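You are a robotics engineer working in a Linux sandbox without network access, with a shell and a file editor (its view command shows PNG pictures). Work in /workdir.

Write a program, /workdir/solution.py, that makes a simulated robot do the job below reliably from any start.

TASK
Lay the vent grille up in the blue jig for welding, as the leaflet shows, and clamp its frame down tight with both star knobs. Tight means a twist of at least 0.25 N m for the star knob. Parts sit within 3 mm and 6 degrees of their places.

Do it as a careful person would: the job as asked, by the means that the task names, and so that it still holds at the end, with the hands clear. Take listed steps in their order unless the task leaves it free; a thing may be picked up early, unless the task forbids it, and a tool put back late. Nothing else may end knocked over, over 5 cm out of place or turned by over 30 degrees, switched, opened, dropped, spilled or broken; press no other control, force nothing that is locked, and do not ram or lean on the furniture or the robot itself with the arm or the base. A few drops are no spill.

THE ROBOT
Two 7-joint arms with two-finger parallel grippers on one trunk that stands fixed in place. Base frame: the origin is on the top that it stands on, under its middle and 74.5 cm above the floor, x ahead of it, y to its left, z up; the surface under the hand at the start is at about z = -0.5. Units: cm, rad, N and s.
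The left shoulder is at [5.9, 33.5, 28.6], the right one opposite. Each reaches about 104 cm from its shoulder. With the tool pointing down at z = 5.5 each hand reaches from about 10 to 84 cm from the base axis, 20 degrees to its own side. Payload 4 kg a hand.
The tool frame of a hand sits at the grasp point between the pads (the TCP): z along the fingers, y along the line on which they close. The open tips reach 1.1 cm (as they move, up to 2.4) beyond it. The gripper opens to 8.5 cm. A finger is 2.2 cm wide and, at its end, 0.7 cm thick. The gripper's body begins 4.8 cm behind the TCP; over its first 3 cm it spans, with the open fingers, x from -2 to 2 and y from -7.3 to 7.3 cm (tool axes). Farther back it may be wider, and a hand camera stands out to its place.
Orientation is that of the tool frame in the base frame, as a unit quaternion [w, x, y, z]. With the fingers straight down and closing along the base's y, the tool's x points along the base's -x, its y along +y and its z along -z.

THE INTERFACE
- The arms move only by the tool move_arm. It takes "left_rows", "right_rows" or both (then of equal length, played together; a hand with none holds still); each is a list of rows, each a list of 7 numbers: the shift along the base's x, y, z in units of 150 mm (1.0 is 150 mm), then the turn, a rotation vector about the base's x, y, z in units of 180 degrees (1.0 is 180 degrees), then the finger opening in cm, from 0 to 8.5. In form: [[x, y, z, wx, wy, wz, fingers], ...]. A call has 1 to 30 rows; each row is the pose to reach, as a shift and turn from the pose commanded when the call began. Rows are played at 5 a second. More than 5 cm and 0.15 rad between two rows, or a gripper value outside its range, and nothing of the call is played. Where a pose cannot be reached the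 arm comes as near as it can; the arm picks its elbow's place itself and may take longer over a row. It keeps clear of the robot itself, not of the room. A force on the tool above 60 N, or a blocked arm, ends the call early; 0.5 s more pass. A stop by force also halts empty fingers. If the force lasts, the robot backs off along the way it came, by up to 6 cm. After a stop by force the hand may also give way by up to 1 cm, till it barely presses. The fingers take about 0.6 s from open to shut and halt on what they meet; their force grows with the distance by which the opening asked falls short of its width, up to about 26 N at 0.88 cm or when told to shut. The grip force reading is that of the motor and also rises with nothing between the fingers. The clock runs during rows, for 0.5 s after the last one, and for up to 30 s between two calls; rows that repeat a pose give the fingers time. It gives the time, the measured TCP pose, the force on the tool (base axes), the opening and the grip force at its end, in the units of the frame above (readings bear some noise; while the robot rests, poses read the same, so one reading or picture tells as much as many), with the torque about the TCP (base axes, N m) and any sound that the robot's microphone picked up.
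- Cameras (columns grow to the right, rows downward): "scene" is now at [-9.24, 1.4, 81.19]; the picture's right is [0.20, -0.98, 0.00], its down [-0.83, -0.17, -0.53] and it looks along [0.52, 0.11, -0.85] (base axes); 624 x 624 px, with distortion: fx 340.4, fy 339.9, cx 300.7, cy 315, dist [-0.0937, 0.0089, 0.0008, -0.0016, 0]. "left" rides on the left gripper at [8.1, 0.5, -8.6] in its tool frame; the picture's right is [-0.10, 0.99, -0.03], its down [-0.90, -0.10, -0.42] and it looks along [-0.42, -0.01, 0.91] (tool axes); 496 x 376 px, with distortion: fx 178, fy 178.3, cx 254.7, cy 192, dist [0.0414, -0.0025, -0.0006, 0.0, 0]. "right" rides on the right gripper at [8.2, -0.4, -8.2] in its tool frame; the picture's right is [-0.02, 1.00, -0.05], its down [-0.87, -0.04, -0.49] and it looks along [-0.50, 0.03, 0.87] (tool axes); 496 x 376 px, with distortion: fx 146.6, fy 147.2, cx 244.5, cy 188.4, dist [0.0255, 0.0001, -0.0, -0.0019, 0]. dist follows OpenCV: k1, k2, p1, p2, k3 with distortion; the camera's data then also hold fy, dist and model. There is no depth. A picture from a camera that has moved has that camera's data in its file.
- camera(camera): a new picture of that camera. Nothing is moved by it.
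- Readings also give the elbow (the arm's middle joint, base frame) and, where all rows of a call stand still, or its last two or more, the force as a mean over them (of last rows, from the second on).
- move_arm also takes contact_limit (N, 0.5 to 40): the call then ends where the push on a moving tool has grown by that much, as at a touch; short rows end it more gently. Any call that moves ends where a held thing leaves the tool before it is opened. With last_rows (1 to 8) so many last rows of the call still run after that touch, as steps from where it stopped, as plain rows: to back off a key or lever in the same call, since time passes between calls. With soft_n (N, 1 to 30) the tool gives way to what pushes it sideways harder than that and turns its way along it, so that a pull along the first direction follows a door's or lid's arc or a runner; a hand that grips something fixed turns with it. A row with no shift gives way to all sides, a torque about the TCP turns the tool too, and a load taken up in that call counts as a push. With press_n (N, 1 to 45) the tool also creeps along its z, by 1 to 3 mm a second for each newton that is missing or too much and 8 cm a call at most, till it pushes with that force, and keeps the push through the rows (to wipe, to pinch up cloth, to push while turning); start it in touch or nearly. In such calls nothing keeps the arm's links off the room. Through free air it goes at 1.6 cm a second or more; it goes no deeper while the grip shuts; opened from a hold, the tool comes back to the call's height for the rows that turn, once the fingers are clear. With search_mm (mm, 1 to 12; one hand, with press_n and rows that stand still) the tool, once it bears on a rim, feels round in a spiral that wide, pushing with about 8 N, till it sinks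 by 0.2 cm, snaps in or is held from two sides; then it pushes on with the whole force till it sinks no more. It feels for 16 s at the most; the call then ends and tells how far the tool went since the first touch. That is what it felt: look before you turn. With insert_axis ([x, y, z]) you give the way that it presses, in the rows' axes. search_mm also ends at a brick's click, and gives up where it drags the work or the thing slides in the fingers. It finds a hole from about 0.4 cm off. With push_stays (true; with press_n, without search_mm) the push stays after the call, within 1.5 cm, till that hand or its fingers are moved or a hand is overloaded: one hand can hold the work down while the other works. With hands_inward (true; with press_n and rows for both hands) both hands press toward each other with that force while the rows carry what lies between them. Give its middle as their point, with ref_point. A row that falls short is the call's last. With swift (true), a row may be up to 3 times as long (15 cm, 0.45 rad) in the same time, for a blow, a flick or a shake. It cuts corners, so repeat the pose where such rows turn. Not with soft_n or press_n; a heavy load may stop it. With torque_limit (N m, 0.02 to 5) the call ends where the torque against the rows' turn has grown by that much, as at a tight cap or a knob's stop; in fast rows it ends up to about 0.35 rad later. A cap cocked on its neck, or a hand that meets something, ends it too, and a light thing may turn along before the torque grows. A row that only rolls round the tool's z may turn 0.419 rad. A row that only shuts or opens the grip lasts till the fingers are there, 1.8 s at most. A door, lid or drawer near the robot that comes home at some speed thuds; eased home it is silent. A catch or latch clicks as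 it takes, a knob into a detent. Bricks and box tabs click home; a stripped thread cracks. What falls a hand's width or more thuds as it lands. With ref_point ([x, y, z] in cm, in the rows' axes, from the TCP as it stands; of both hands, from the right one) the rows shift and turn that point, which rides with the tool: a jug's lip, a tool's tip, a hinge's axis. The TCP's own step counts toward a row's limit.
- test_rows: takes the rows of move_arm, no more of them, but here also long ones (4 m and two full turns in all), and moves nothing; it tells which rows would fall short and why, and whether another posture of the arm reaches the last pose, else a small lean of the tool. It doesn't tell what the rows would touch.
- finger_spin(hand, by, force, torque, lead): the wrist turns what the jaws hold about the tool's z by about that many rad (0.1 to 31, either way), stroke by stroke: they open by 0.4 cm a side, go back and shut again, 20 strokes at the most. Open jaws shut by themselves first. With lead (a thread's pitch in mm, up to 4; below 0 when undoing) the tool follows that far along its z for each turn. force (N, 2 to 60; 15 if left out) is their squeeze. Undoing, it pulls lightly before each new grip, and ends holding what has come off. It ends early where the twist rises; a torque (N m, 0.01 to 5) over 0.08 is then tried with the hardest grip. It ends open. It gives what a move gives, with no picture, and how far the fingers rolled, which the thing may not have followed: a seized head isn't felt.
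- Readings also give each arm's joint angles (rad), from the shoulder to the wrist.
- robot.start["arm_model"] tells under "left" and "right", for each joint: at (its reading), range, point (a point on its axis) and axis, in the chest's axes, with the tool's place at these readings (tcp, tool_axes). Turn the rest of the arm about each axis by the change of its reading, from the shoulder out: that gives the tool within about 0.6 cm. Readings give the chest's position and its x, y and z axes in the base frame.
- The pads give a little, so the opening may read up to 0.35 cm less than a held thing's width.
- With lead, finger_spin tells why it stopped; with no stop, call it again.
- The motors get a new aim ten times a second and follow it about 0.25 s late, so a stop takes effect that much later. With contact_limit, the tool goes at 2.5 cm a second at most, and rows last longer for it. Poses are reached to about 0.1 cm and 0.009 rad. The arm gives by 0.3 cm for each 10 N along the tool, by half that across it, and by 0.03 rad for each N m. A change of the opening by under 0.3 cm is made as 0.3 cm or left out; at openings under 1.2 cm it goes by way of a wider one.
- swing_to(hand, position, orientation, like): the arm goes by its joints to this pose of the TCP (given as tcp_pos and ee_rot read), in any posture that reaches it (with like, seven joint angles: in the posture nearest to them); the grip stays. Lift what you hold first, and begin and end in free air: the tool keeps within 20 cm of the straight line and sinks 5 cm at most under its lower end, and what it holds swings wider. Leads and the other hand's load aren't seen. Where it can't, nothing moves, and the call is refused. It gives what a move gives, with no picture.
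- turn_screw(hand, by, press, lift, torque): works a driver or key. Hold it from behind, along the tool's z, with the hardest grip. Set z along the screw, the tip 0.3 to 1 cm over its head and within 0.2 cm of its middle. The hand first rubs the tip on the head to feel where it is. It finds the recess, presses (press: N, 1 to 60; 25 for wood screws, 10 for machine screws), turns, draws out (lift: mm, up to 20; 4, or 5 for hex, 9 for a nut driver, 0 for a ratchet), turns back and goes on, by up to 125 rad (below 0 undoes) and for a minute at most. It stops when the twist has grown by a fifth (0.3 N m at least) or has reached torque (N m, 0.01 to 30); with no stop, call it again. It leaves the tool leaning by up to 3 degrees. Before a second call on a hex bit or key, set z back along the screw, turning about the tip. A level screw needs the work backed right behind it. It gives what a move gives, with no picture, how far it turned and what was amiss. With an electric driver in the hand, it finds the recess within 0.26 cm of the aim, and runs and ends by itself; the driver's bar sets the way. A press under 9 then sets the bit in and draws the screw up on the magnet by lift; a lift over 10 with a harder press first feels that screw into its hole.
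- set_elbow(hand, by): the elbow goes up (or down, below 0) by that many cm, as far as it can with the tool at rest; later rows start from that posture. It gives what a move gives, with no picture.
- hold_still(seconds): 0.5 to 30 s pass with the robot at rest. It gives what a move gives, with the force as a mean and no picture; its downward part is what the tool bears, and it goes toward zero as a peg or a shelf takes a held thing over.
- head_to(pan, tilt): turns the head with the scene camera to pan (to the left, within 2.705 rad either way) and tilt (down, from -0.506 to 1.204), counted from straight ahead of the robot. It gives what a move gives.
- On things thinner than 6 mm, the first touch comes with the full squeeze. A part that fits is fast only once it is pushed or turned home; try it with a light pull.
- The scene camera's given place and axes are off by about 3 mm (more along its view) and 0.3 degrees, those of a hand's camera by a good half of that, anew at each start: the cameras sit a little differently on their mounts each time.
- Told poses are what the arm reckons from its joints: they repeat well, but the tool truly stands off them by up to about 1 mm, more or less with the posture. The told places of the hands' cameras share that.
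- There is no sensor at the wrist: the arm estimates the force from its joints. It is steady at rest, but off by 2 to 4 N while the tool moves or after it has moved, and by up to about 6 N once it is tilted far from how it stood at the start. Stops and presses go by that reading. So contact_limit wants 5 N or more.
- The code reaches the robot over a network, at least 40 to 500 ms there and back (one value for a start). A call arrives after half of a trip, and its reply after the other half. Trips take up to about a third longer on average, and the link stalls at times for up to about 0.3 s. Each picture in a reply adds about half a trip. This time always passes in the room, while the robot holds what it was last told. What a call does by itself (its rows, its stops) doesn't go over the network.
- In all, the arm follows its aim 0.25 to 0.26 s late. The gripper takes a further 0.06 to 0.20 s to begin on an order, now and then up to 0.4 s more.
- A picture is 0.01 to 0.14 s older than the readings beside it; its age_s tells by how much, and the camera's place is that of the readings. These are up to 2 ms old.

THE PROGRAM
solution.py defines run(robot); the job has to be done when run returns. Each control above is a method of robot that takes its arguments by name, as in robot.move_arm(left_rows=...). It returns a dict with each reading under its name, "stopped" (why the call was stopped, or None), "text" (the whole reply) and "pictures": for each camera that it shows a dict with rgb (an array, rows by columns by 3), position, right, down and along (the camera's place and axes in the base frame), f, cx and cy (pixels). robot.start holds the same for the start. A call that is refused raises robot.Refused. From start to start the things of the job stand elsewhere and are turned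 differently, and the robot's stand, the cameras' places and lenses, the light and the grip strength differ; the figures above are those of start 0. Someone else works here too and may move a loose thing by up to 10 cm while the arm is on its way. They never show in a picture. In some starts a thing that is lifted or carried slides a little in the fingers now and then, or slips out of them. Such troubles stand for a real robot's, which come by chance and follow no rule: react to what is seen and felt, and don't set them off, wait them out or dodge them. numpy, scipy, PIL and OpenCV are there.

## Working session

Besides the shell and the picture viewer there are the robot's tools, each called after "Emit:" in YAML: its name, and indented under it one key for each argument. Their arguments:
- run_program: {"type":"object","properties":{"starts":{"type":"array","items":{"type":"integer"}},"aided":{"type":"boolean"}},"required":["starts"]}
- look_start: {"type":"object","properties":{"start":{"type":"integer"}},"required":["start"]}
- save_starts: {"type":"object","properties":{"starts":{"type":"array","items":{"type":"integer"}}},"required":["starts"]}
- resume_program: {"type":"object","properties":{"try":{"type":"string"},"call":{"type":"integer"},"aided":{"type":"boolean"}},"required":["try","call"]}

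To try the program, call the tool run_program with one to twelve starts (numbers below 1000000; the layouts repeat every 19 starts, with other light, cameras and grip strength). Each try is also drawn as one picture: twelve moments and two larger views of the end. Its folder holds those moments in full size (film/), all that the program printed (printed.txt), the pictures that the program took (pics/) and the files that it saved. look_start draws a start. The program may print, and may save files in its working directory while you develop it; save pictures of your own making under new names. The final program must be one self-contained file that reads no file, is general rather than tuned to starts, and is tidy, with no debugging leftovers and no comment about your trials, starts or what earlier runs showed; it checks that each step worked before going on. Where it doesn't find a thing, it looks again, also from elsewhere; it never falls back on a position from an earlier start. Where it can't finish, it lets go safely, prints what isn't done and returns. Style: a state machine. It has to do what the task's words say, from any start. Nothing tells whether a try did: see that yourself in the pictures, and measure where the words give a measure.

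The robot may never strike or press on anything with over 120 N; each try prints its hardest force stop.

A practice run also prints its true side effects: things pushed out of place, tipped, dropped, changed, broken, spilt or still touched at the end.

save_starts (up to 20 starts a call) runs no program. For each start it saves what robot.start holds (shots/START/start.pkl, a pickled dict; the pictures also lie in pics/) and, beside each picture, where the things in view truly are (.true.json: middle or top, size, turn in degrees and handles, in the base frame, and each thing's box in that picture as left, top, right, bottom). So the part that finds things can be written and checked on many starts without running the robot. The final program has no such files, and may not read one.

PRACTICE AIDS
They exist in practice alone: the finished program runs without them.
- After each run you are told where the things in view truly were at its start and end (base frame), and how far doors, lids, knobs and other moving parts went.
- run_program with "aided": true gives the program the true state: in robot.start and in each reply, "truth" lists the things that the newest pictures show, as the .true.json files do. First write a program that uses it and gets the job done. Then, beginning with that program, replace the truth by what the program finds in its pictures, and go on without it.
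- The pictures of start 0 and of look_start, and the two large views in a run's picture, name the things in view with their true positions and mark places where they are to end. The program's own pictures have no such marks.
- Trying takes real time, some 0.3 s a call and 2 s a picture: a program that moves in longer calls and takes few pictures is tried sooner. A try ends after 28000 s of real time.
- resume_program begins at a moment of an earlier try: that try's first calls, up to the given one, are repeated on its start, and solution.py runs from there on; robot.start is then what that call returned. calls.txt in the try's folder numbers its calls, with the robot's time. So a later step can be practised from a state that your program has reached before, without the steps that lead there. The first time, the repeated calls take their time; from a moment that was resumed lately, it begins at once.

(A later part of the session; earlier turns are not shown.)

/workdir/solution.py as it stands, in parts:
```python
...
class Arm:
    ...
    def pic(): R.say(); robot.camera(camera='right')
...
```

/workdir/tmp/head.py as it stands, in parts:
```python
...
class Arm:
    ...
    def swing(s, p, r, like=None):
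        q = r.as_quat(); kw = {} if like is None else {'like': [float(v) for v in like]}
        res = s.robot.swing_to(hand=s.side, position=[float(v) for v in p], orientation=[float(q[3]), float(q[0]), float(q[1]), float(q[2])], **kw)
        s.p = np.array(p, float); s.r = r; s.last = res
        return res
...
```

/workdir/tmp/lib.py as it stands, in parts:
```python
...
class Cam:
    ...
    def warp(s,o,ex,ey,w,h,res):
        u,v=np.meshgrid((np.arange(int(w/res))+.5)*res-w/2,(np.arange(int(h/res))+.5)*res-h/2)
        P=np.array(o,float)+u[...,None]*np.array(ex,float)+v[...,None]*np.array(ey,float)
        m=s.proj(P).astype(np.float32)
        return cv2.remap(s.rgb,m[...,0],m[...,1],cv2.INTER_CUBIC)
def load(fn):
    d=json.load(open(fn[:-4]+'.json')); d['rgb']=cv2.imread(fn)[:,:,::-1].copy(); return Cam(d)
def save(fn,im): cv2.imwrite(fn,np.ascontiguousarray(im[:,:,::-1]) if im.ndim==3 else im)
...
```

View /workdir/tmp/o.png

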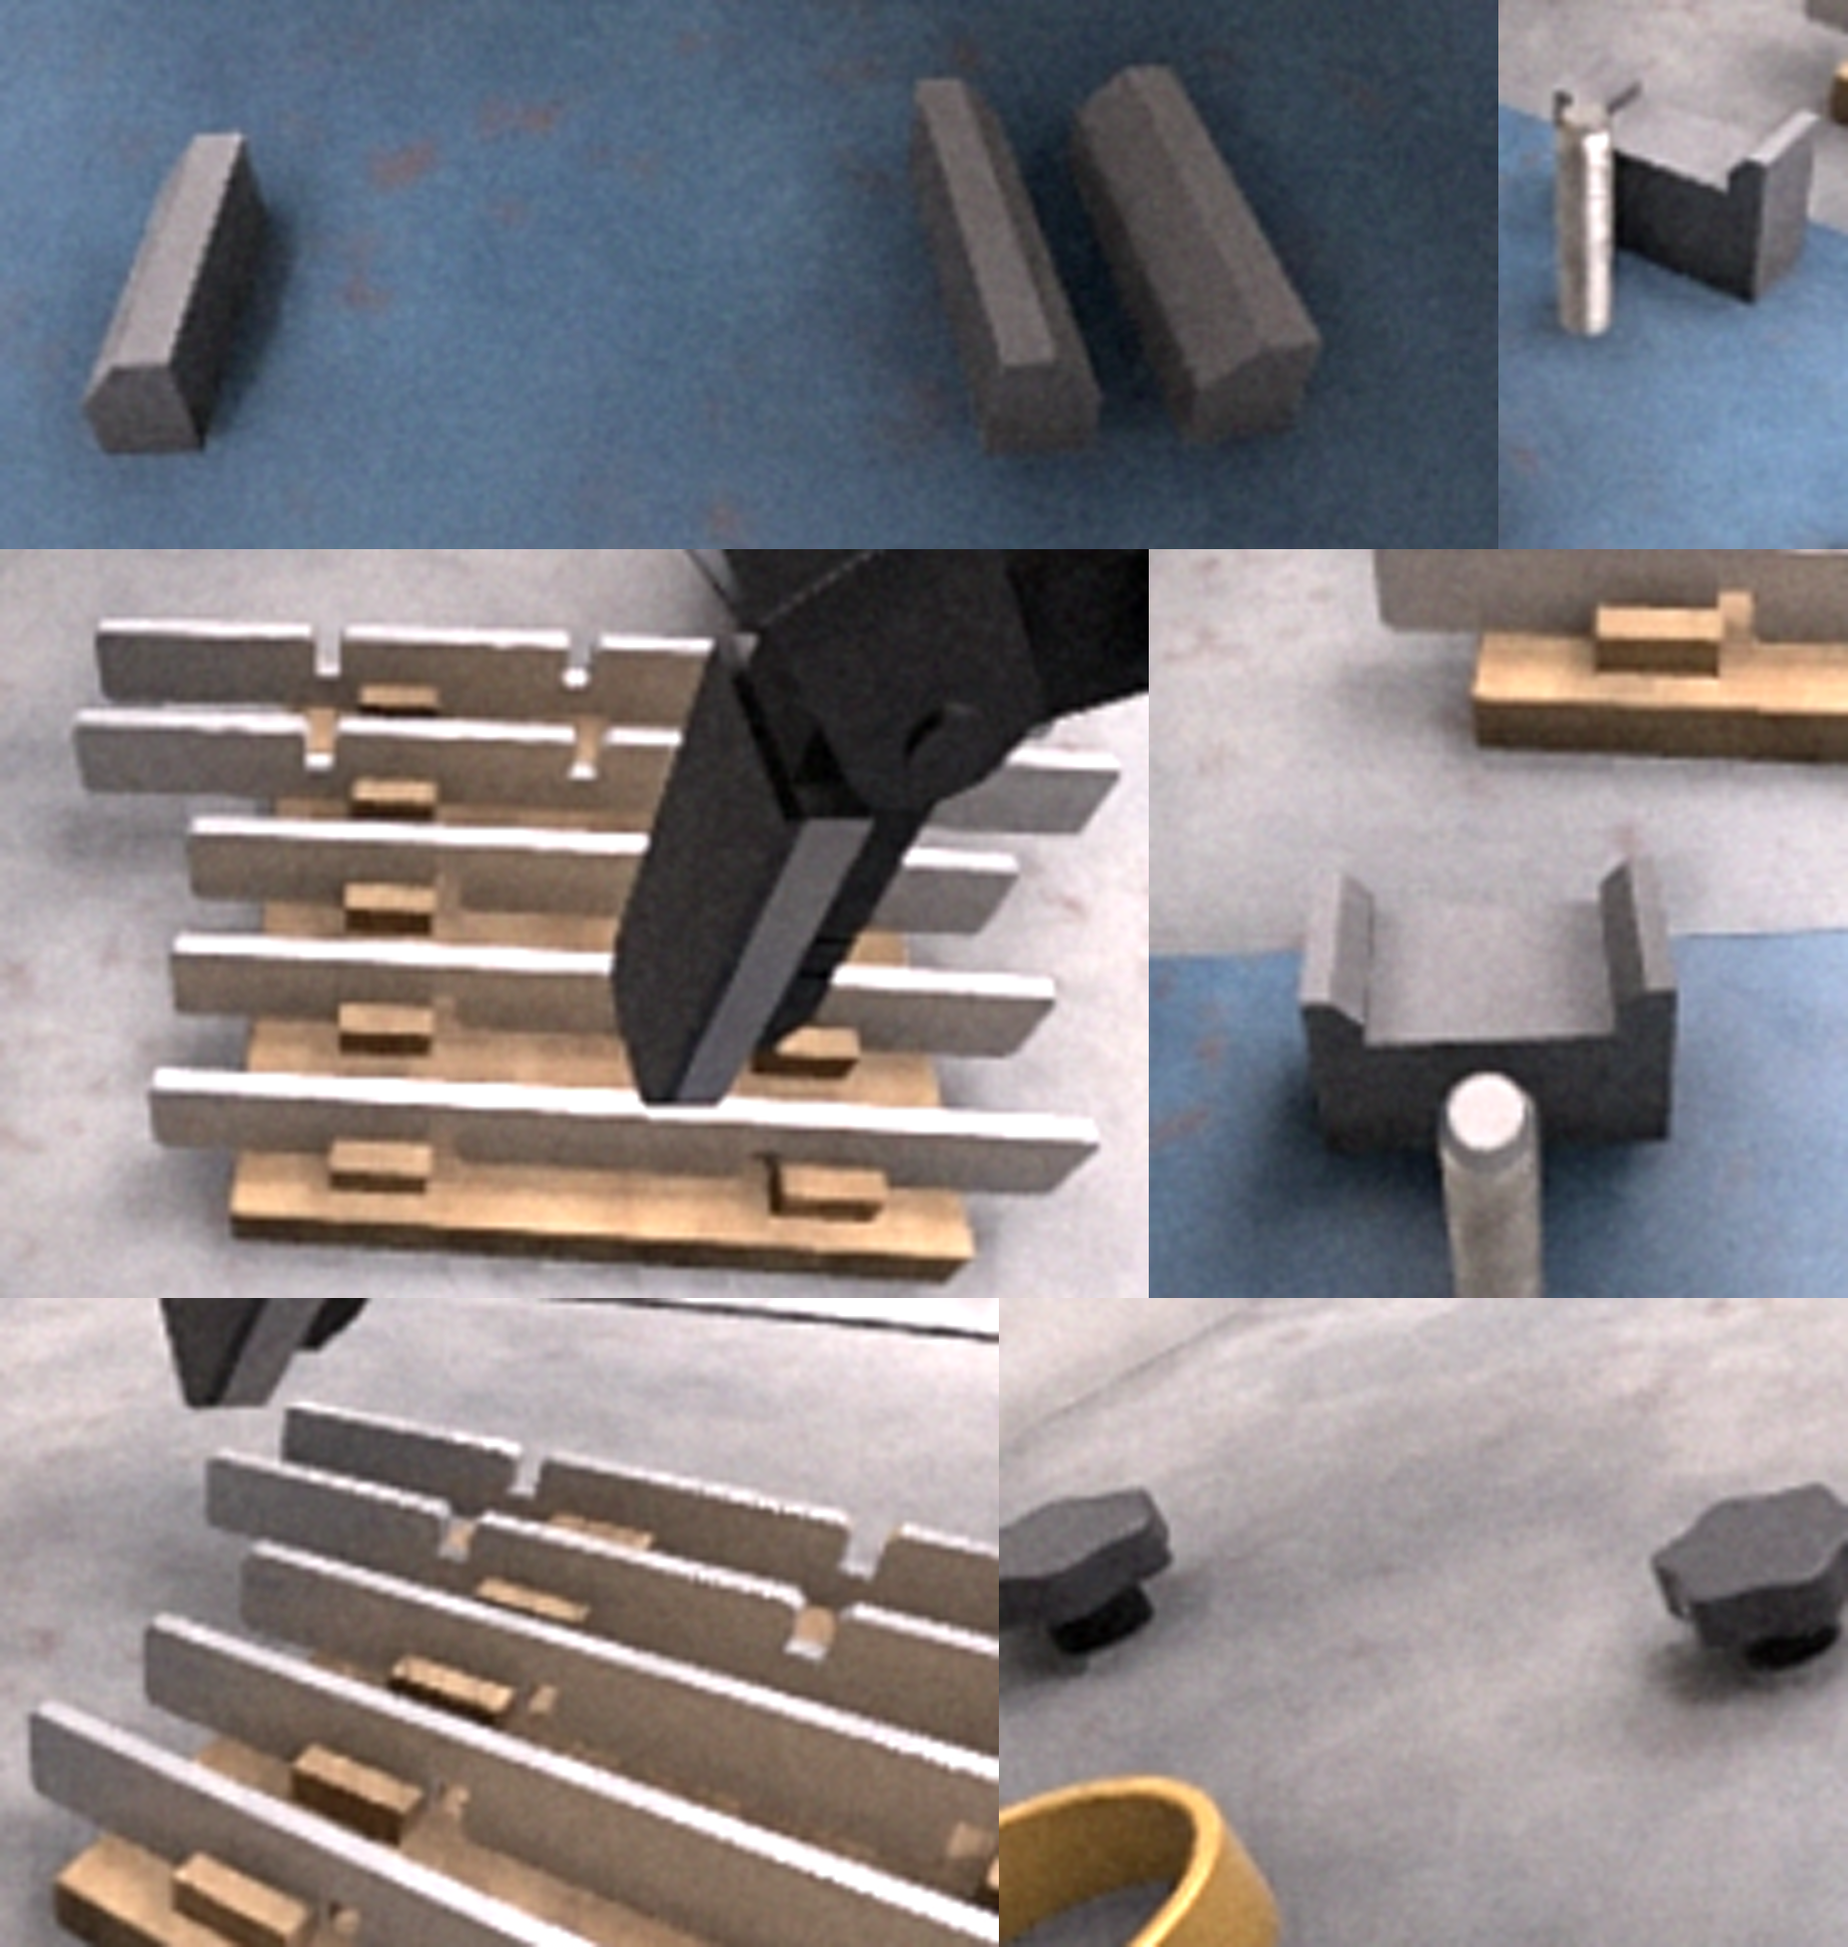

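```bash
cd /workdir/tmp; cat > a.py <<'E'
from lib import *
P='../runs/005_start1/pics/'
sc=28.3/29
R=Rot.from_euler('z',-11.3,degrees=True)
ims=[]
for n in (6,11):
    c=load(P+f'{n:03d}_right.png')
    im=c.warp([34.9,9.1,0.9],R.apply([0,-sc,0]),R.apply([-sc,0,0]),46,28,1/32)
    im=np.clip(im*1.7,0,255).astype(np.uint8)
    for u in range(-13,14):
        for v in range(-22,23):
            cv2.circle(im,(int((23-v)*32),int((14-u)*32)),1 if u%5 or v%5 else 3,(255,255,0),-1)
    ims.append(im)
save('o.png',np.vstack(ims))
E
python3 a.py
```

```text
(no output)
```

View /workdir/tmp/o.png

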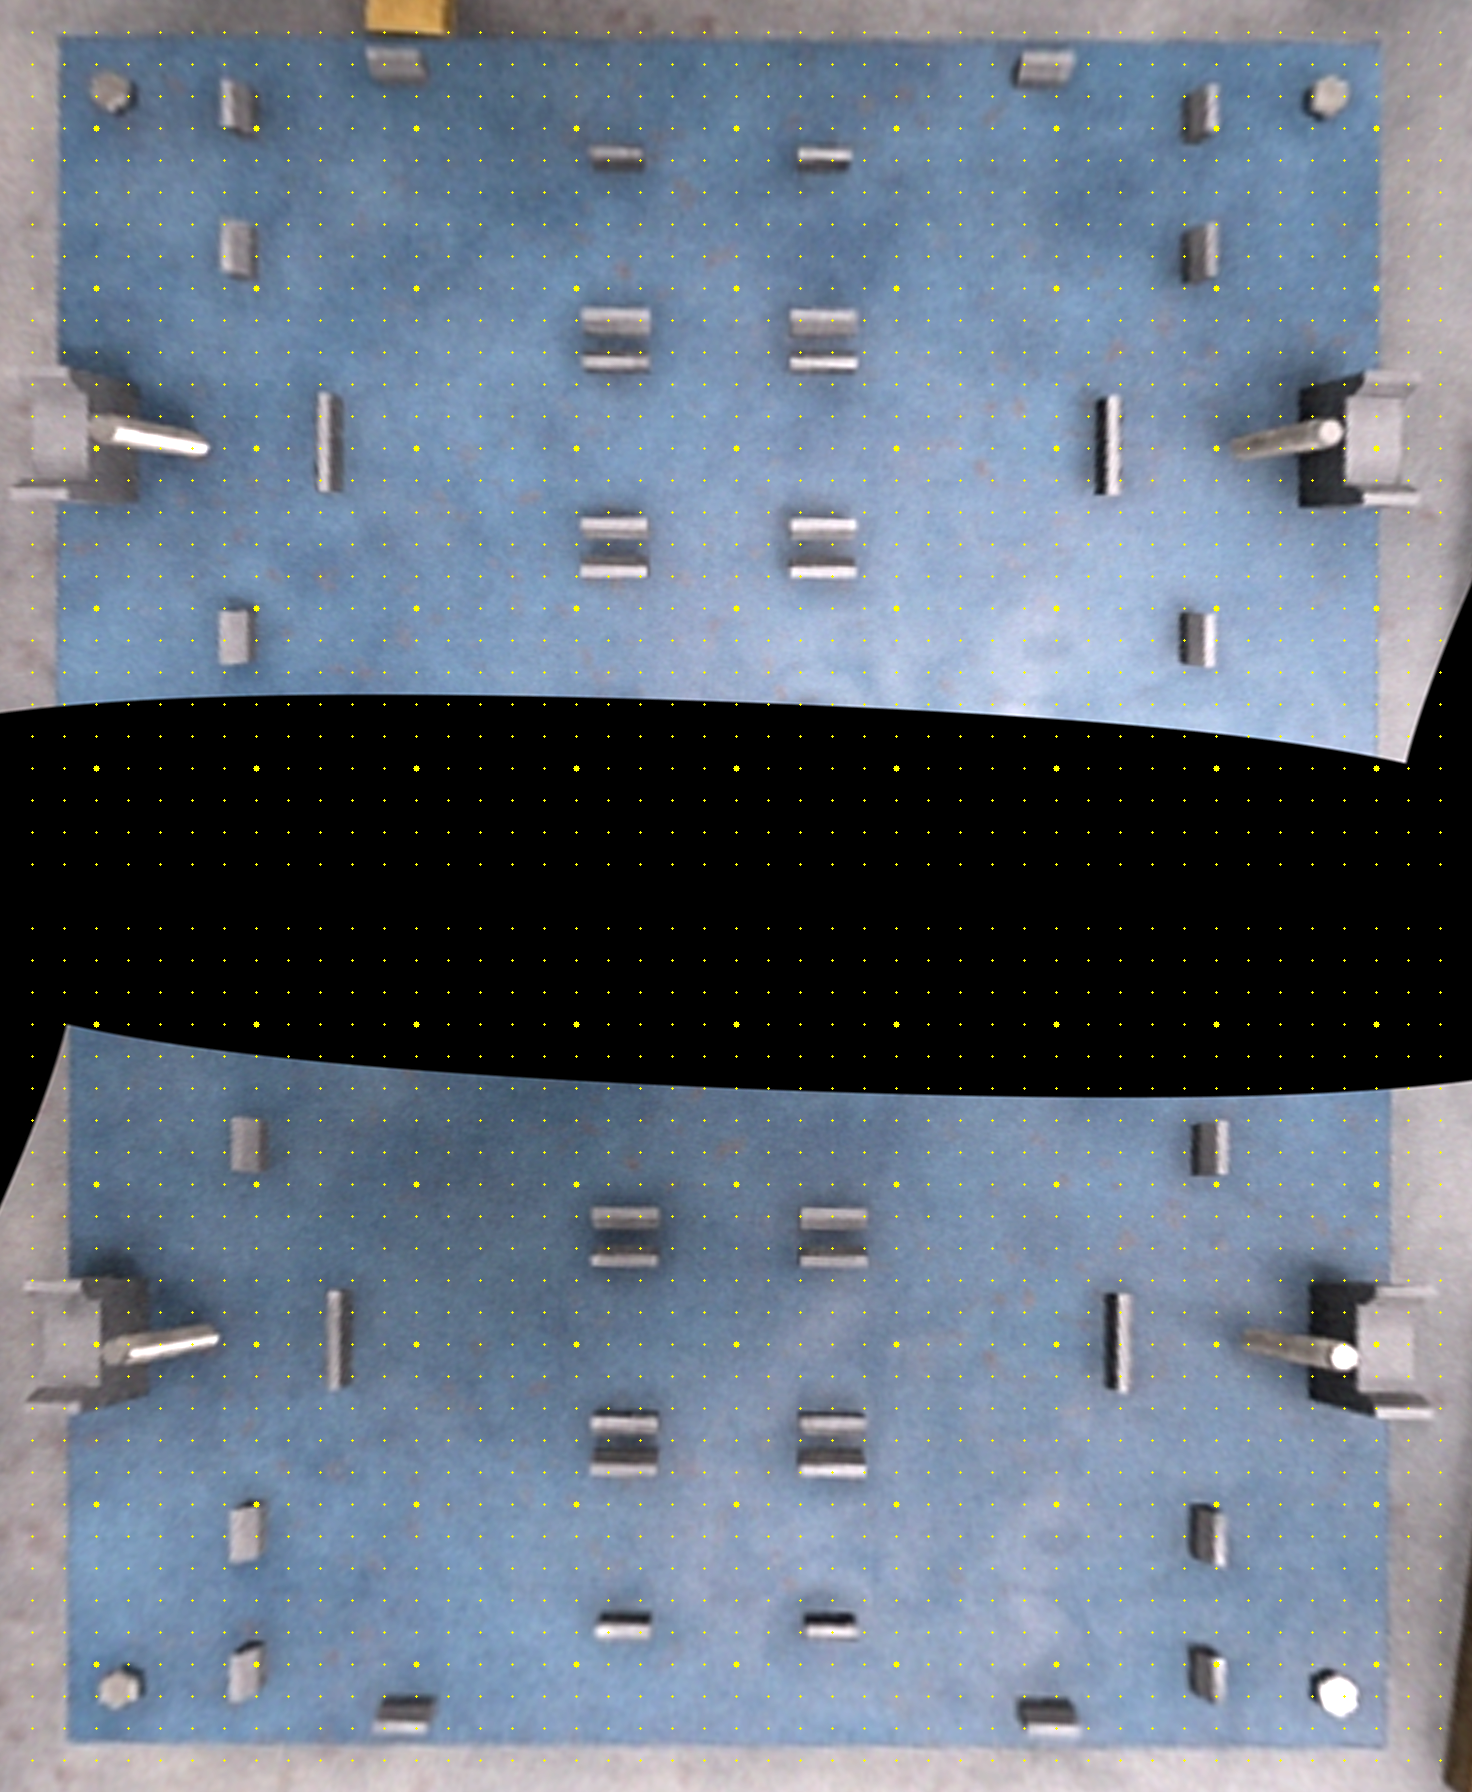

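```bash
mkdir -p /workdir/src; cd /workdir; cat > src/10_geometry.py <<'E'
import itertools

import cv2
import numpy as np
from scipy import ndimage
from scipy.spatial.transform import Rotation

UP = np.array([0.0, 0.0, 1.0])
DEG = np.pi / 180


class Trouble(Exception):
    """A step did not work out; the state machine decides what comes next."""


# ---------------------------------------------------------------- geometry

def pose(xyz=(0, 0, 0), yaw=0.0):
    c, s = np.cos(yaw), np.sin(yaw)
    return np.array([[c, -s, 0, xyz[0]], [s, c, 0, xyz[1]], [0, 0, 1, xyz[2]], [0, 0, 0, 1.0]])


def motion(shift=(0, 0, 0), turn=(0, 0, 0)):
    T = pose(shift)
    T[:3, :3] = cv2.Rodrigues(np.array(turn, float))[0]
    return T


def moved(T, shift=(0, 0, 0), turn=(0, 0, 0)):
    """T shifted, and turned about its own origin, both in the outer axes."""
    out = pose(T[:3, 3] + shift)
    out[:3, :3] = cv2.Rodrigues(np.array(turn, float))[0] @ T[:3, :3]
    return out


def raised(T, by):
    return pose((0, 0, by)) @ T


def scaled(T, factor):
    return T @ np.diag([factor, factor, factor, 1.0])


def inv(T):
    return np.linalg.inv(T)


def apply(T, points):
    return np.asarray(points, float) @ T[:3, :3].T + T[:3, 3]


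def turn_between(A, B):
    return Rotation.from_matrix(B[:3, :3] @ A[:3, :3].T).as_rotvec()


def yaw_of(T):
    return np.arctan2(T[1, 0], T[0, 0])


def wrapped(angle, period=2 * np.pi):
    return (angle + period / 2) % period - period / 2


def norm(v):
    return np.linalg.norm(v, axis=-1)


def unit(v):
    return v / np.maximum(norm(v)[..., None], 1e-9)


class Prism:
    """A convex outline, drawn out from lo to hi along the z of a frame."""

    def __init__(self, outline, lo, hi, frame=np.eye(4)):
        self.n = len(outline)
        self.corners = apply(frame, [(*p, z) for z in (lo, hi) for p in outline])
        low, high = self.corners[:self.n], self.corners[self.n:]
        axis = unit(high[0] - low[0])
        normals = np.vstack([unit(np.cross(np.roll(low, -1, 0) - low, axis)), -axis, axis])
        anchors = np.vstack([low, low[0], high[0]])
        self.normals = normals * np.sign(((anchors - self.corners.mean(0)) * normals).sum(1))[:, None]
        self.offsets = (anchors * self.normals).sum(1)

    def edges(self):
        """Each edge as its two ends and the normals of its two faces."""
        n, c, f = self.n, self.corners, self.normals
        for i in range(n):
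            j = (i + 1) % n
            yield c[i], c[j], f[n], f[i]
            yield c[n + i], c[n + j], f[n + 1], f[i]
            yield c[j], c[n + j], f[i], f[j]

    def hides(self, eye, points, grow=0.0):
        """Which of the lines from the eye to the points pass through the prism."""
        rate = (points - eye) @ self.normals.T
        rate[np.abs(rate) < 1e-9] = 1e-9
        t = (self.offsets + grow - self.normals @ eye) / rate
        return np.where(rate < 0, t, 0).max(-1) < np.where(rate > 0, t, 1).min(-1).clip(max=1)

    def gap(self, points):
        """How far at least the points lie outside (below 0: inside)."""
        return (points @ self.normals.T - self.offsets).max(-1)


def box(x, y, z, frame=np.eye(4)):
    return Prism([(x[0], y[0]), (x[1], y[0]), (x[1], y[1]), (x[0], y[1])], *z, frame)


def polygon(radius, n=24, x=0.0, y=0.0):
    a = np.arange(n) * 2 * np.pi / n
    return np.c_[x + radius * np.cos(a), y + radius * np.sin(a)]


class Shape:
    """Solids with points along their edges, to be matched to pictures."""

    def __init__(self, solids, edges=None, spacing=0.3):
        self.solids = solids
        rows = []
        for a, b, n1, n2 in edges or [e for solid in solids for e in solid.edges()]:
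            count = max(1, int(norm(b - a) / spacing))
            rows += [(a + (b - a) * (k + 0.5) / count, unit(b - a), n1, n2) for k in range(count)]
        self.points, self.tangents, self.face1, self.face2 = np.array(rows).transpose(1, 0, 2)
E
cat > tmp/vis0.py <<'E'
exec(open('/workdir/src/10_geometry.py').read())
import json
class View:
    def __init__(self, pic):
        self.told = pose(pic['position'])
        u,_,vt=np.linalg.svd(np.array([pic['right'], pic['down'], pic['along']], float).T)
        self.told[:3, :3] = u@vt
        self.focal = np.array([pic['f'], pic.get('fy', pic['f'])]); self.centre = np.array([pic['cx'], pic['cy']])
        self.dist = np.array(pic['dist'], float); self.rgb = np.asarray(pic['rgb'], np.float32)
    def pixel(self, q):
        z=np.maximum(q[...,2],1e-3); x=q[...,0]/z; y=q[...,1]/z
        r=np.minimum(x*x+y*y,6); k1,k2,p1,p2,k3=self.dist
        g=1+r*(k1+r*(k2+r*k3))
        return np.stack([x*g+2*p1*x*y+p2*(r+2*x*x),y*g+p1*(r+2*y*y)+2*p2*x*y],-1)*self.focal+self.centre
    def sample(self, uv, im=None):
        uv=uv.astype(np.float32)
        return cv2.remap(self.rgb if im is None else im,uv[...,0],uv[...,1],cv2.INTER_CUBIC)
def loadv(fn):
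    d=json.load(open(fn[:-4]+'.json')); d['rgb']=cv2.imread(fn)[:,:,::-1].copy(); return View(d)
def swap(*cols):
    T=np.eye(4); T[:3,:3]=np.array(cols,float).T; return T
def jig_solids(P):
    out=[]
    def stop(axis,face,away,mid,length,h,t,ch,z0=0):
        prof=[(face,z0),(face+away*t,z0),(face+away*t,h),(face+away*ch[0],h),(face,h-ch[1])]
        for su in (1,-1):
            for sv in (1,-1):
                if mid==0 and (sv if axis==0 else su)<0: continue
                fr=swap([su,0,0],[0,0,1],[0,sv,0]) if axis==0 else swap([0,sv,0],[0,0,1],[su,0,0])
                out.append(Prism(prof,mid-length/2,mid+length/2,fr))
    ch=(P['cw'],P['chh'])
    stop(0,P['gu']+P['gg'],1,P['gv'],P['gl'],P['gh'],P['t'],ch)
    stop(0,P['gu']-P['gg'],-1,P['gv'],P['gl'],P['gh'],P['t'],ch)
    stop(0,P['iu'],-1,P['iv'],P['l'],P['h'],P['t'],ch)
    stop(0,P['ou'],1,P['ov'],P['l'],P['h'],P['t'],ch)
    stop(1,P['ev'],1,P['eu'],P['l'],P['h'],P['t'],ch)
    stop(1,P['sv'],1,P['su'],P['l'],P['h'],P['t'],ch)
    stop(1,P['nv'],-1,0,P['nl'],P['h'],P['t'],ch)
    stop(0,P['ei'],1,P['hv'],P['hl'],P['eh'],P['hw']-P['ei'],ch,P['hh'])
    for s in (1,-1):
        out.append(box((-P['hw'],P['hw']),(s*P['hv']-P['hl']/2,s*P['hv']+P['hl']/2),(0,P['hh'])))
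        out.append(Prism(polygon(P['sr'],12,0,s*P['stud']),0,P['sh']))
    return out
E
cat > tmp/fitjig.py <<'E'
from vis0 import *
import glob,sys
from scipy.optimize import least_squares
P=dict(W=13,L=21,gu=3.2,gg=.33,gv=3.25,gl=2,gh=.7,t=.5,iu=9.25,iv=3.25,l=1.6,h=.6,ou=11.5,ov=10.1,ev=14.8,eu=10.4,sv=14.8,su=6.05,nv=12.5,nl=3,ei=1.35,hv=18.7,hl=1.6,eh=2.6,hw=1.9,hh=2,sr=.4,stud=16.15,sh=3.9,cw=.2,chh=.25)
fs=[f'../runs/005_start1/pics/{n:03d}_right.png' for n in (6,8,11,14,16,18,21,25,29,31,34,37,40)]+[f'../runs/003_start1/pics/{n:03d}_right.png' for n in (22,24,27,29,32,34,36,39,41)]
V=[loadv(f) for f in fs]
dark=np.max([v.rgb.mean(2) for v in V],0); var=np.std([v.rgb[...,2]-v.rgb[...,0] for v in V],0)
mask=cv2.dilate((cv2.blur(var,(3,3))<4.5).astype(np.uint8),np.ones((9,9)))
keys=[k for k in P if k not in('L',)]
def geo(P):
    so=jig_solids(P); pl=box((-P['W'],P['W']),(-P['L'],P['L']),(-.8,0))
    E=[e for s in so for e in s.edges()]; n=len(E)
    E+=[e for e in pl.edges() if e[2][2]>.5]
    return so,np.array(E),n
so,E,nE=geo(P)
idx=[];fr=[]
for i,e in enumerate(E):
    c=max(1,int(norm(e[1]-e[0])/(.25 if i<nE else .6)))
    idx+=[i]*c;fr+=[(k+.5)/c for k in range(c)]
idx=np.array(idx);fr=np.array(fr)[:,None]
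def pts(P):
    E=geo(P)[1]; return E[idx,0]*(1-fr)+E[idx,1]*fr
p0=pts(P); B=np.array([(pts({**P,k:P[k]+.01})-p0)/.01 for k in keys]); P0=dict(P)
nk=len(keys); x=np.zeros(nk+5+6+6*len(V)); x[nk:nk+5]=[34.9,9.4,.55,-11.4*DEG,.976]; x[nk+5]=.15
def Tof(x,i):
    j=x[nk:nk+5]; d=x[nk+5:nk+11]; e=x[nk+11+6*i:nk+17+6*i]
    return inv(V[i].told@motion(d[:3],d[3:])@motion(e[:3],e[3:]))@scaled(pose(j[:3],j[3]),j[4])
def measure(i,R):
    v=V[i];T=Tof(x,i);eye=inv(T)[:3,3]
    p=p0+np.tensordot(x[:nk],B,1);e=E[idx]
    to=unit(eye-p);f1=(e[:,2]*to).sum(1);f2=(e[:,3]*to).sum(1)
    ok=np.where(idx<nE,f1*f2<0,True)
    for s in so: ok&=~s.hides(eye,p,-.01)
    behind=eye+(p-eye)*(eye[2]/(eye[2]-p[:,2:3]))
    out=unit(e[:,2]+e[:,3])
    pb=p+out*.06; behind=eye+(pb-eye)*(eye[2]/(eye[2]-pb[:,2:3]))
    for s in so: ok&=~s.hides(eye,behind,0)
    ok&=(idx>=nE)|((abs(behind[:,0])<P['W']-.3)&(abs(behind[:,1])<P['L']-.3))
    q=apply(T,p);uv=v.pixel(q);ok&=(q[:,2]>3)&(uv[:,0]>6)&(uv[:,0]<489)&(uv[:,1]>6)&(uv[:,1]<369)
    k=np.nonzero(ok)[0];k=k[mask[uv[k,1].astype(int),uv[k,0].astype(int)]==0];uv=uv[k]
    t=unit(v.pixel(apply(T,p[k]+.01*unit(e[k,1]-e[k,0])))-uv);n=np.c_[-t[:,1],t[:,0]]
    o=np.where((idx[k]<nE)[:,None],e[k,2]*abs(f2[k,None])+e[k,3]*abs(f1[k,None]),-e[k,3])
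    n*=np.sign(((v.pixel(apply(T,p[k]+.01*o))-uv)*n).sum(1))[:,None]
    ts=np.arange(-R-2,R+2.01,.25)
    pr=np.mean([v.sample(uv[:,None]+n[:,None]*ts[:,None]+a*t[:,None]) for a in(-1,0,1)],0)
    c=pr[...,2]-.97*pr[...,0]
    g=ndimage.gaussian_filter1d(c,2.5,axis=1,order=1)[:,8:-8]*4;ts=ts[8:-8]
    b=g[:,1:-1].argmax(1)+1;r=np.arange(len(k));a0,a1,a2=g[r,b-1],g[r,b],g[r,b+1]
    good=(a1>a0)&(a1>a2)&(a1>2.5)
    off=ts[b]+.25*.5*(a0-a2)/np.minimum(a0-2*a1+a2,-1e-6)
    return k[good],(uv+n*off[:,None])[good],n[good],np.minimum(a1[good]/10,1)
def res(x,M,pv):
    p=p0+np.tensordot(x[:nk],B,1)
    r=[((V[i].pixel(apply(Tof(x,i),p[k]))-uv)*n).sum(1)*w for i,(k,uv,n,w) in enumerate(M)]
    e=x[nk+11:].reshape(-1,6)/[.03,.03,.03,.001,.001,.001]
    return np.concatenate(r),np.r_[e.ravel()*.7,x[:nk]/pv]
for it,R in enumerate([9,7,5,4,3,3,2,2,1.5,1.5]):
    M=[measure(i,R) for i in range(len(V))]
    pv=.02 if it<2 else .3
    for _ in range(2):
        r,pr=res(x,M,pv);f=np.r_[r,pr]
        J=np.array([(np.concatenate(res(x+np.eye(len(x))[j]*1e-5,M,pv))-f)/1e-5 for j in range(len(x))]).T
        w=np.r_[1/(1+(r/(R*.25))**2),np.ones(len(pr))]
        x=x-np.linalg.solve(J.T@(J*w[:,None]),J.T@(f*w))
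    P={**P0,**{k:P0[k]+x[i] for i,k in enumerate(keys)}};so,E,nE=geo(P)
    print(R,len(r),np.median(abs(r)).round(3),x[nk:nk+11].round(4))
k=x[nk+4]/(28.3/29)
print({a:round(float(b*k),3) for a,b in P.items()})
print((x[nk+11:].reshape(-1,6)*[1,1,1,57,57,57]).round(2))
ims=[]
for i in (0,4,6,10):
    im=cv2.resize(np.clip(V[i].rgb*1.6,0,255).astype(np.uint8),None,fx=2,fy=2,interpolation=cv2.INTER_CUBIC)
    for u in V[i].pixel(apply(Tof(x,i),(p0+np.tensordot(x[:nk],B,1))[M[i][0]])): im[int(u[1]*2+1),int(u[0]*2+1)]=(255,255,0)
    ims.append(im)
cv2.imwrite('o.png',np.vstack([np.hstack(ims[:2])[:560],np.hstack(ims[2:])[:400]])[...,::-1])
E
cd tmp; time python3 fitjig.py
```

```text
9 8929 0.314 [ 3.50256e+01  9.41550e+00  8.10000e-01 -1.99600e-01  9.70700e-01
 -1.09800e-01  6.67000e-02 -1.53200e-01 -1.50000e-03 -0.00000e+00
 -2.00000e-03]
7 9501 0.197 [ 3.50346e+01  9.41080e+00  8.41700e-01 -1.99600e-01  9.70900e-01
 -1.17600e-01  7.69000e-02 -1.76700e-01 -2.00000e-03 -2.00000e-04
 -2.40000e-03]
5 9440 0.149 [ 3.50417e+01  9.40570e+00  8.65600e-01 -2.00200e-01  9.69100e-01
 -1.28600e-01  1.00700e-01 -1.82700e-01 -1.50000e-03 -1.00000e-04
 -1.90000e-03]
4 9323 0.146 [ 3.50421e+01  9.40520e+00  8.66900e-01 -2.00200e-01  9.69000e-01
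 -1.30100e-01  1.00300e-01 -1.82600e-01 -1.50000e-03 -1.00000e-04
 -1.80000e-03]
3 9298 0.144 [ 3.50425e+01  9.40590e+00  8.66800e-01 -2.00200e-01  9.69000e-01
 -1.30900e-01  9.90000e-02 -1.81600e-01 -1.50000e-03  0.00000e+00
 -1.80000e-03]
3 9295 0.144 [ 3.50425e+01  9.40580e+00  8.67100e-01 -2.00200e-01  9.69000e-01
 -1.31400e-01  9.92000e-02 -1.81900e-01 -1.50000e-03  0.00000e+00
 -1.80000e-03]
2 9246 0.141 [ 3.50433e+01  9.40620e+00  8.68600e-01 -2.00200e-01  9.68900e-01
 -1.31700e-01  9.94000e-02 -1.81400e-01 -1.50000e-03  0.00000e+00
 -1.80000e-03]
2 9240 0.14 [ 3.50435e+01  9.40620e+00  8.69000e-01 -2.00200e-01  9.68800e-01
 -1.31800e-01  9.93000e-02 -1.81600e-01 -1.50000e-03  0.00000e+00
 -1.80000e-03]
1.5 9165 0.137 [ 3.50439e+01  9.40650e+00  8.69500e-01 -2.00200e-01  9.68700e-01
 -1.31800e-01  9.92000e-02 -1.79700e-01 -1.50000e-03  0.00000e+00
 -1.80000e-03]
1.5 9159 0.137 [ 3.50439e+01  9.40650e+00  8.70200e-01 -2.00200e-01  9.68600e-01
 -1.32000e-01  9.92000e-02 -1.79400e-01 -1.50000e-03  1.00000e-04
 -1.80000e-03]
{'W': 12.862, 'L': 20.845, 'gu': 3.189, 'gg': 0.281, 'gv': 3.185, 'gl': 1.986, 'gh': 0.9, 't': 0.603, 'iu': 9.264, 'iv': 3.188, 'l': 1.581, 'h': 0.905, 'ou': 11.353, 'ov': 9.971, 'ev': 14.545, 'eu': 10.399, 'sv': 14.548, 'su': 5.975, 'nv': 12.454, 'nl': 2.98, 'ei': 1.251, 'hv': 19.075, 'hl': 1.589, 'eh': 2.697, 'hw': 1.874, 'hh': 2.042, 'sr': 0.403, 'stud': 16.489, 'sh': 3.674, 'cw': 0.292, 'chh': 0.39}
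[[-0.01 -0.   -0.    0.03 -0.06  0.01]
 [ 0.    0.    0.   -0.04  0.01  0.  ]
 [ 0.02  0.    0.01 -0.03  0.03  0.04]
 [ 0.01 -0.02  0.01  0.01  0.03  0.04]
 [-0.   -0.01  0.01  0.05  0.02  0.04]
 [-0.02 -0.01  0.01  0.01  0.02  0.03]
 [-0.01 -0.    0.01  0.02  0.04  0.03]
 [-0.01 -0.01  0.01  0.02  0.05 -0.04]
 [-0.01 -0.01 -0.    0.01 -0.01 -0.01]
 [-0.01  0.02 -0.01 -0.02 -0.02 -0.01]
 [ 0.01 -0.01  0.    0.    0.01  0.03]
 [ 0.    0.01 -0.01 -0.02  0.    0.02]
 [ 0.    0.01 -0.02 -0.02 -0.   -0.02]
 [ 0.    0.02 -0.02 -0.02 -0.01  0.02]
 [-0.   -0.01 -0.   -0.   -0.01 -0.03]
 [-0.   -0.01  0.01 -0.   -0.   -0.  ]
 [ 0.   -0.01 -0.03 -0.   -0.02 -0.01]
 [-0.02  0.01  0.   -0.   -0.02 -0.01]
 [ 0.01  0.01 -0.01 -0.01 -0.01 -0.03]
 [ 0.02  0.02 -0.01 -0.03  0.01 -0.03]
 [-0.01 -0.01  0.01  0.02 -0.04 -0.  ]
 [ 0.02  0.01  0.03  0.02 -0.01 -0.05]]
real	0m11.475s
user	0m13.682s
sys	0m0.108s
```

View /workdir/tmp/o.png

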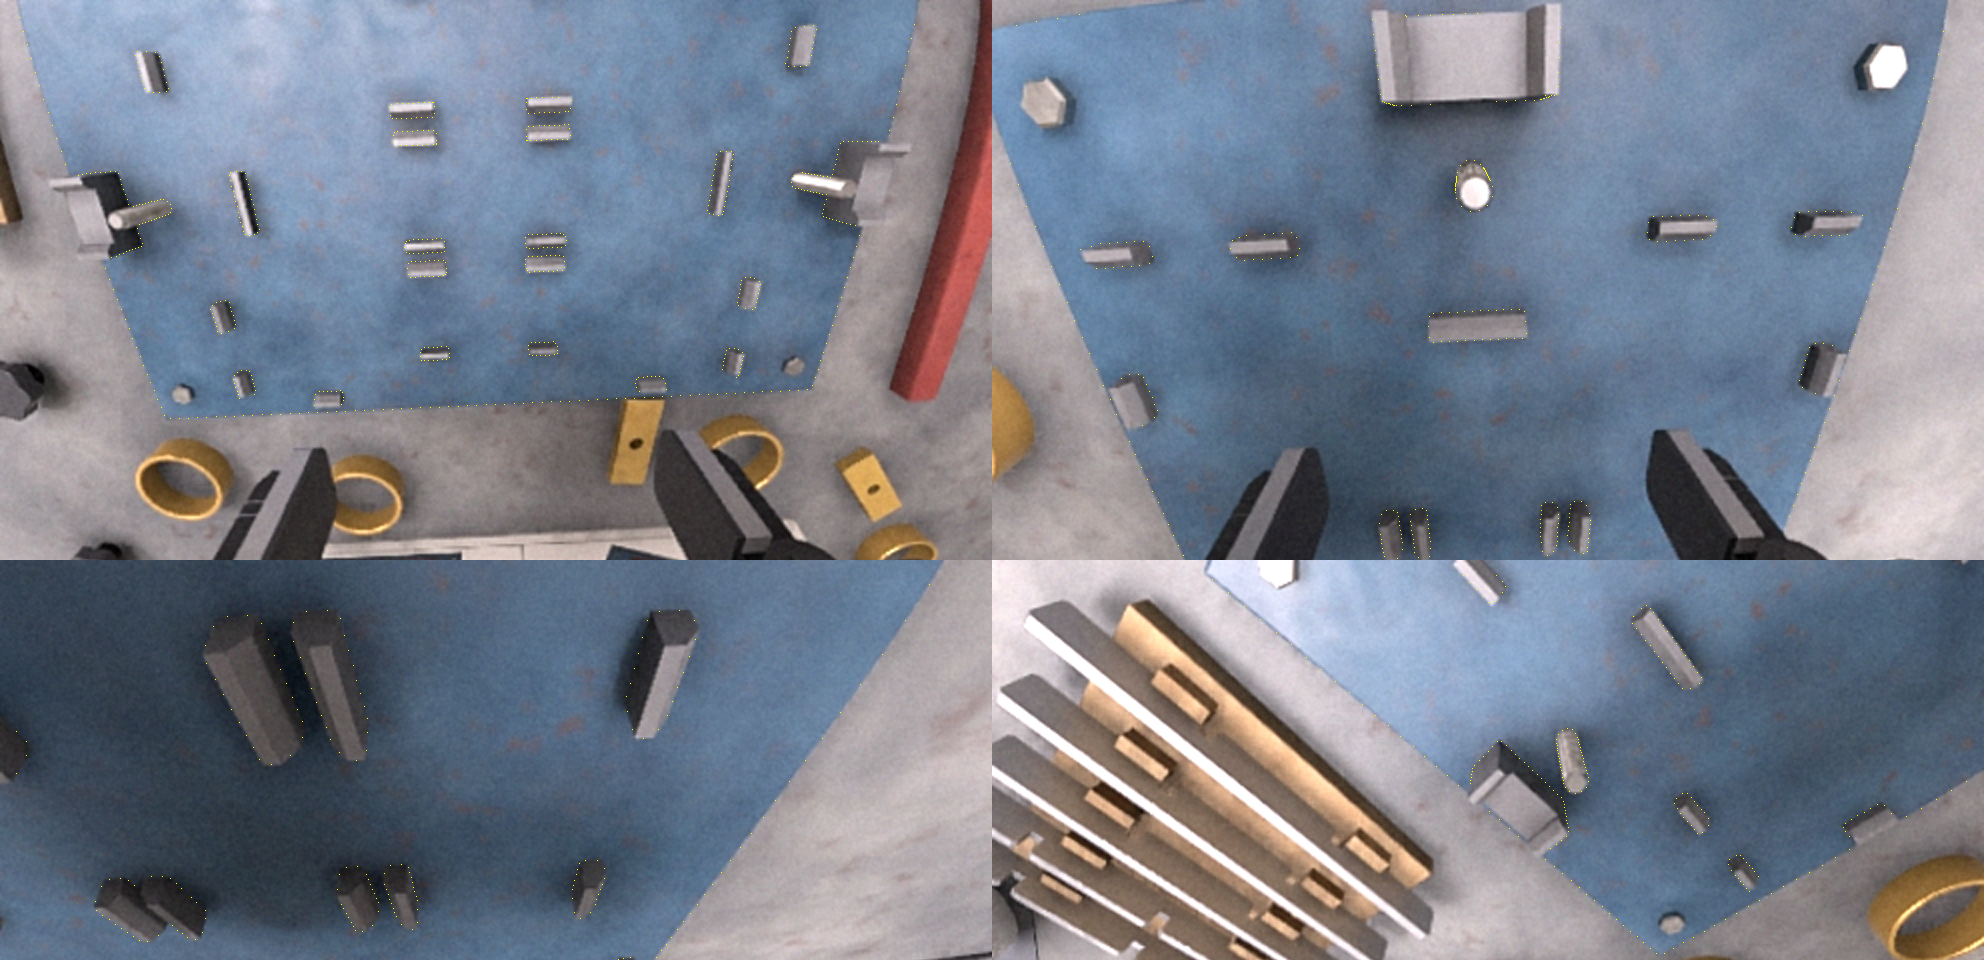

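```bash
cd /workdir; python3 -c "
import cv2,glob
for f in sorted(glob.glob('runs/005_start1/film/*'))[:1]+['runs/005_start1/film.png']: print(cv2.imread(f).shape)"
```

```text
(400, 640, 3)
(1000, 1280, 3)
```

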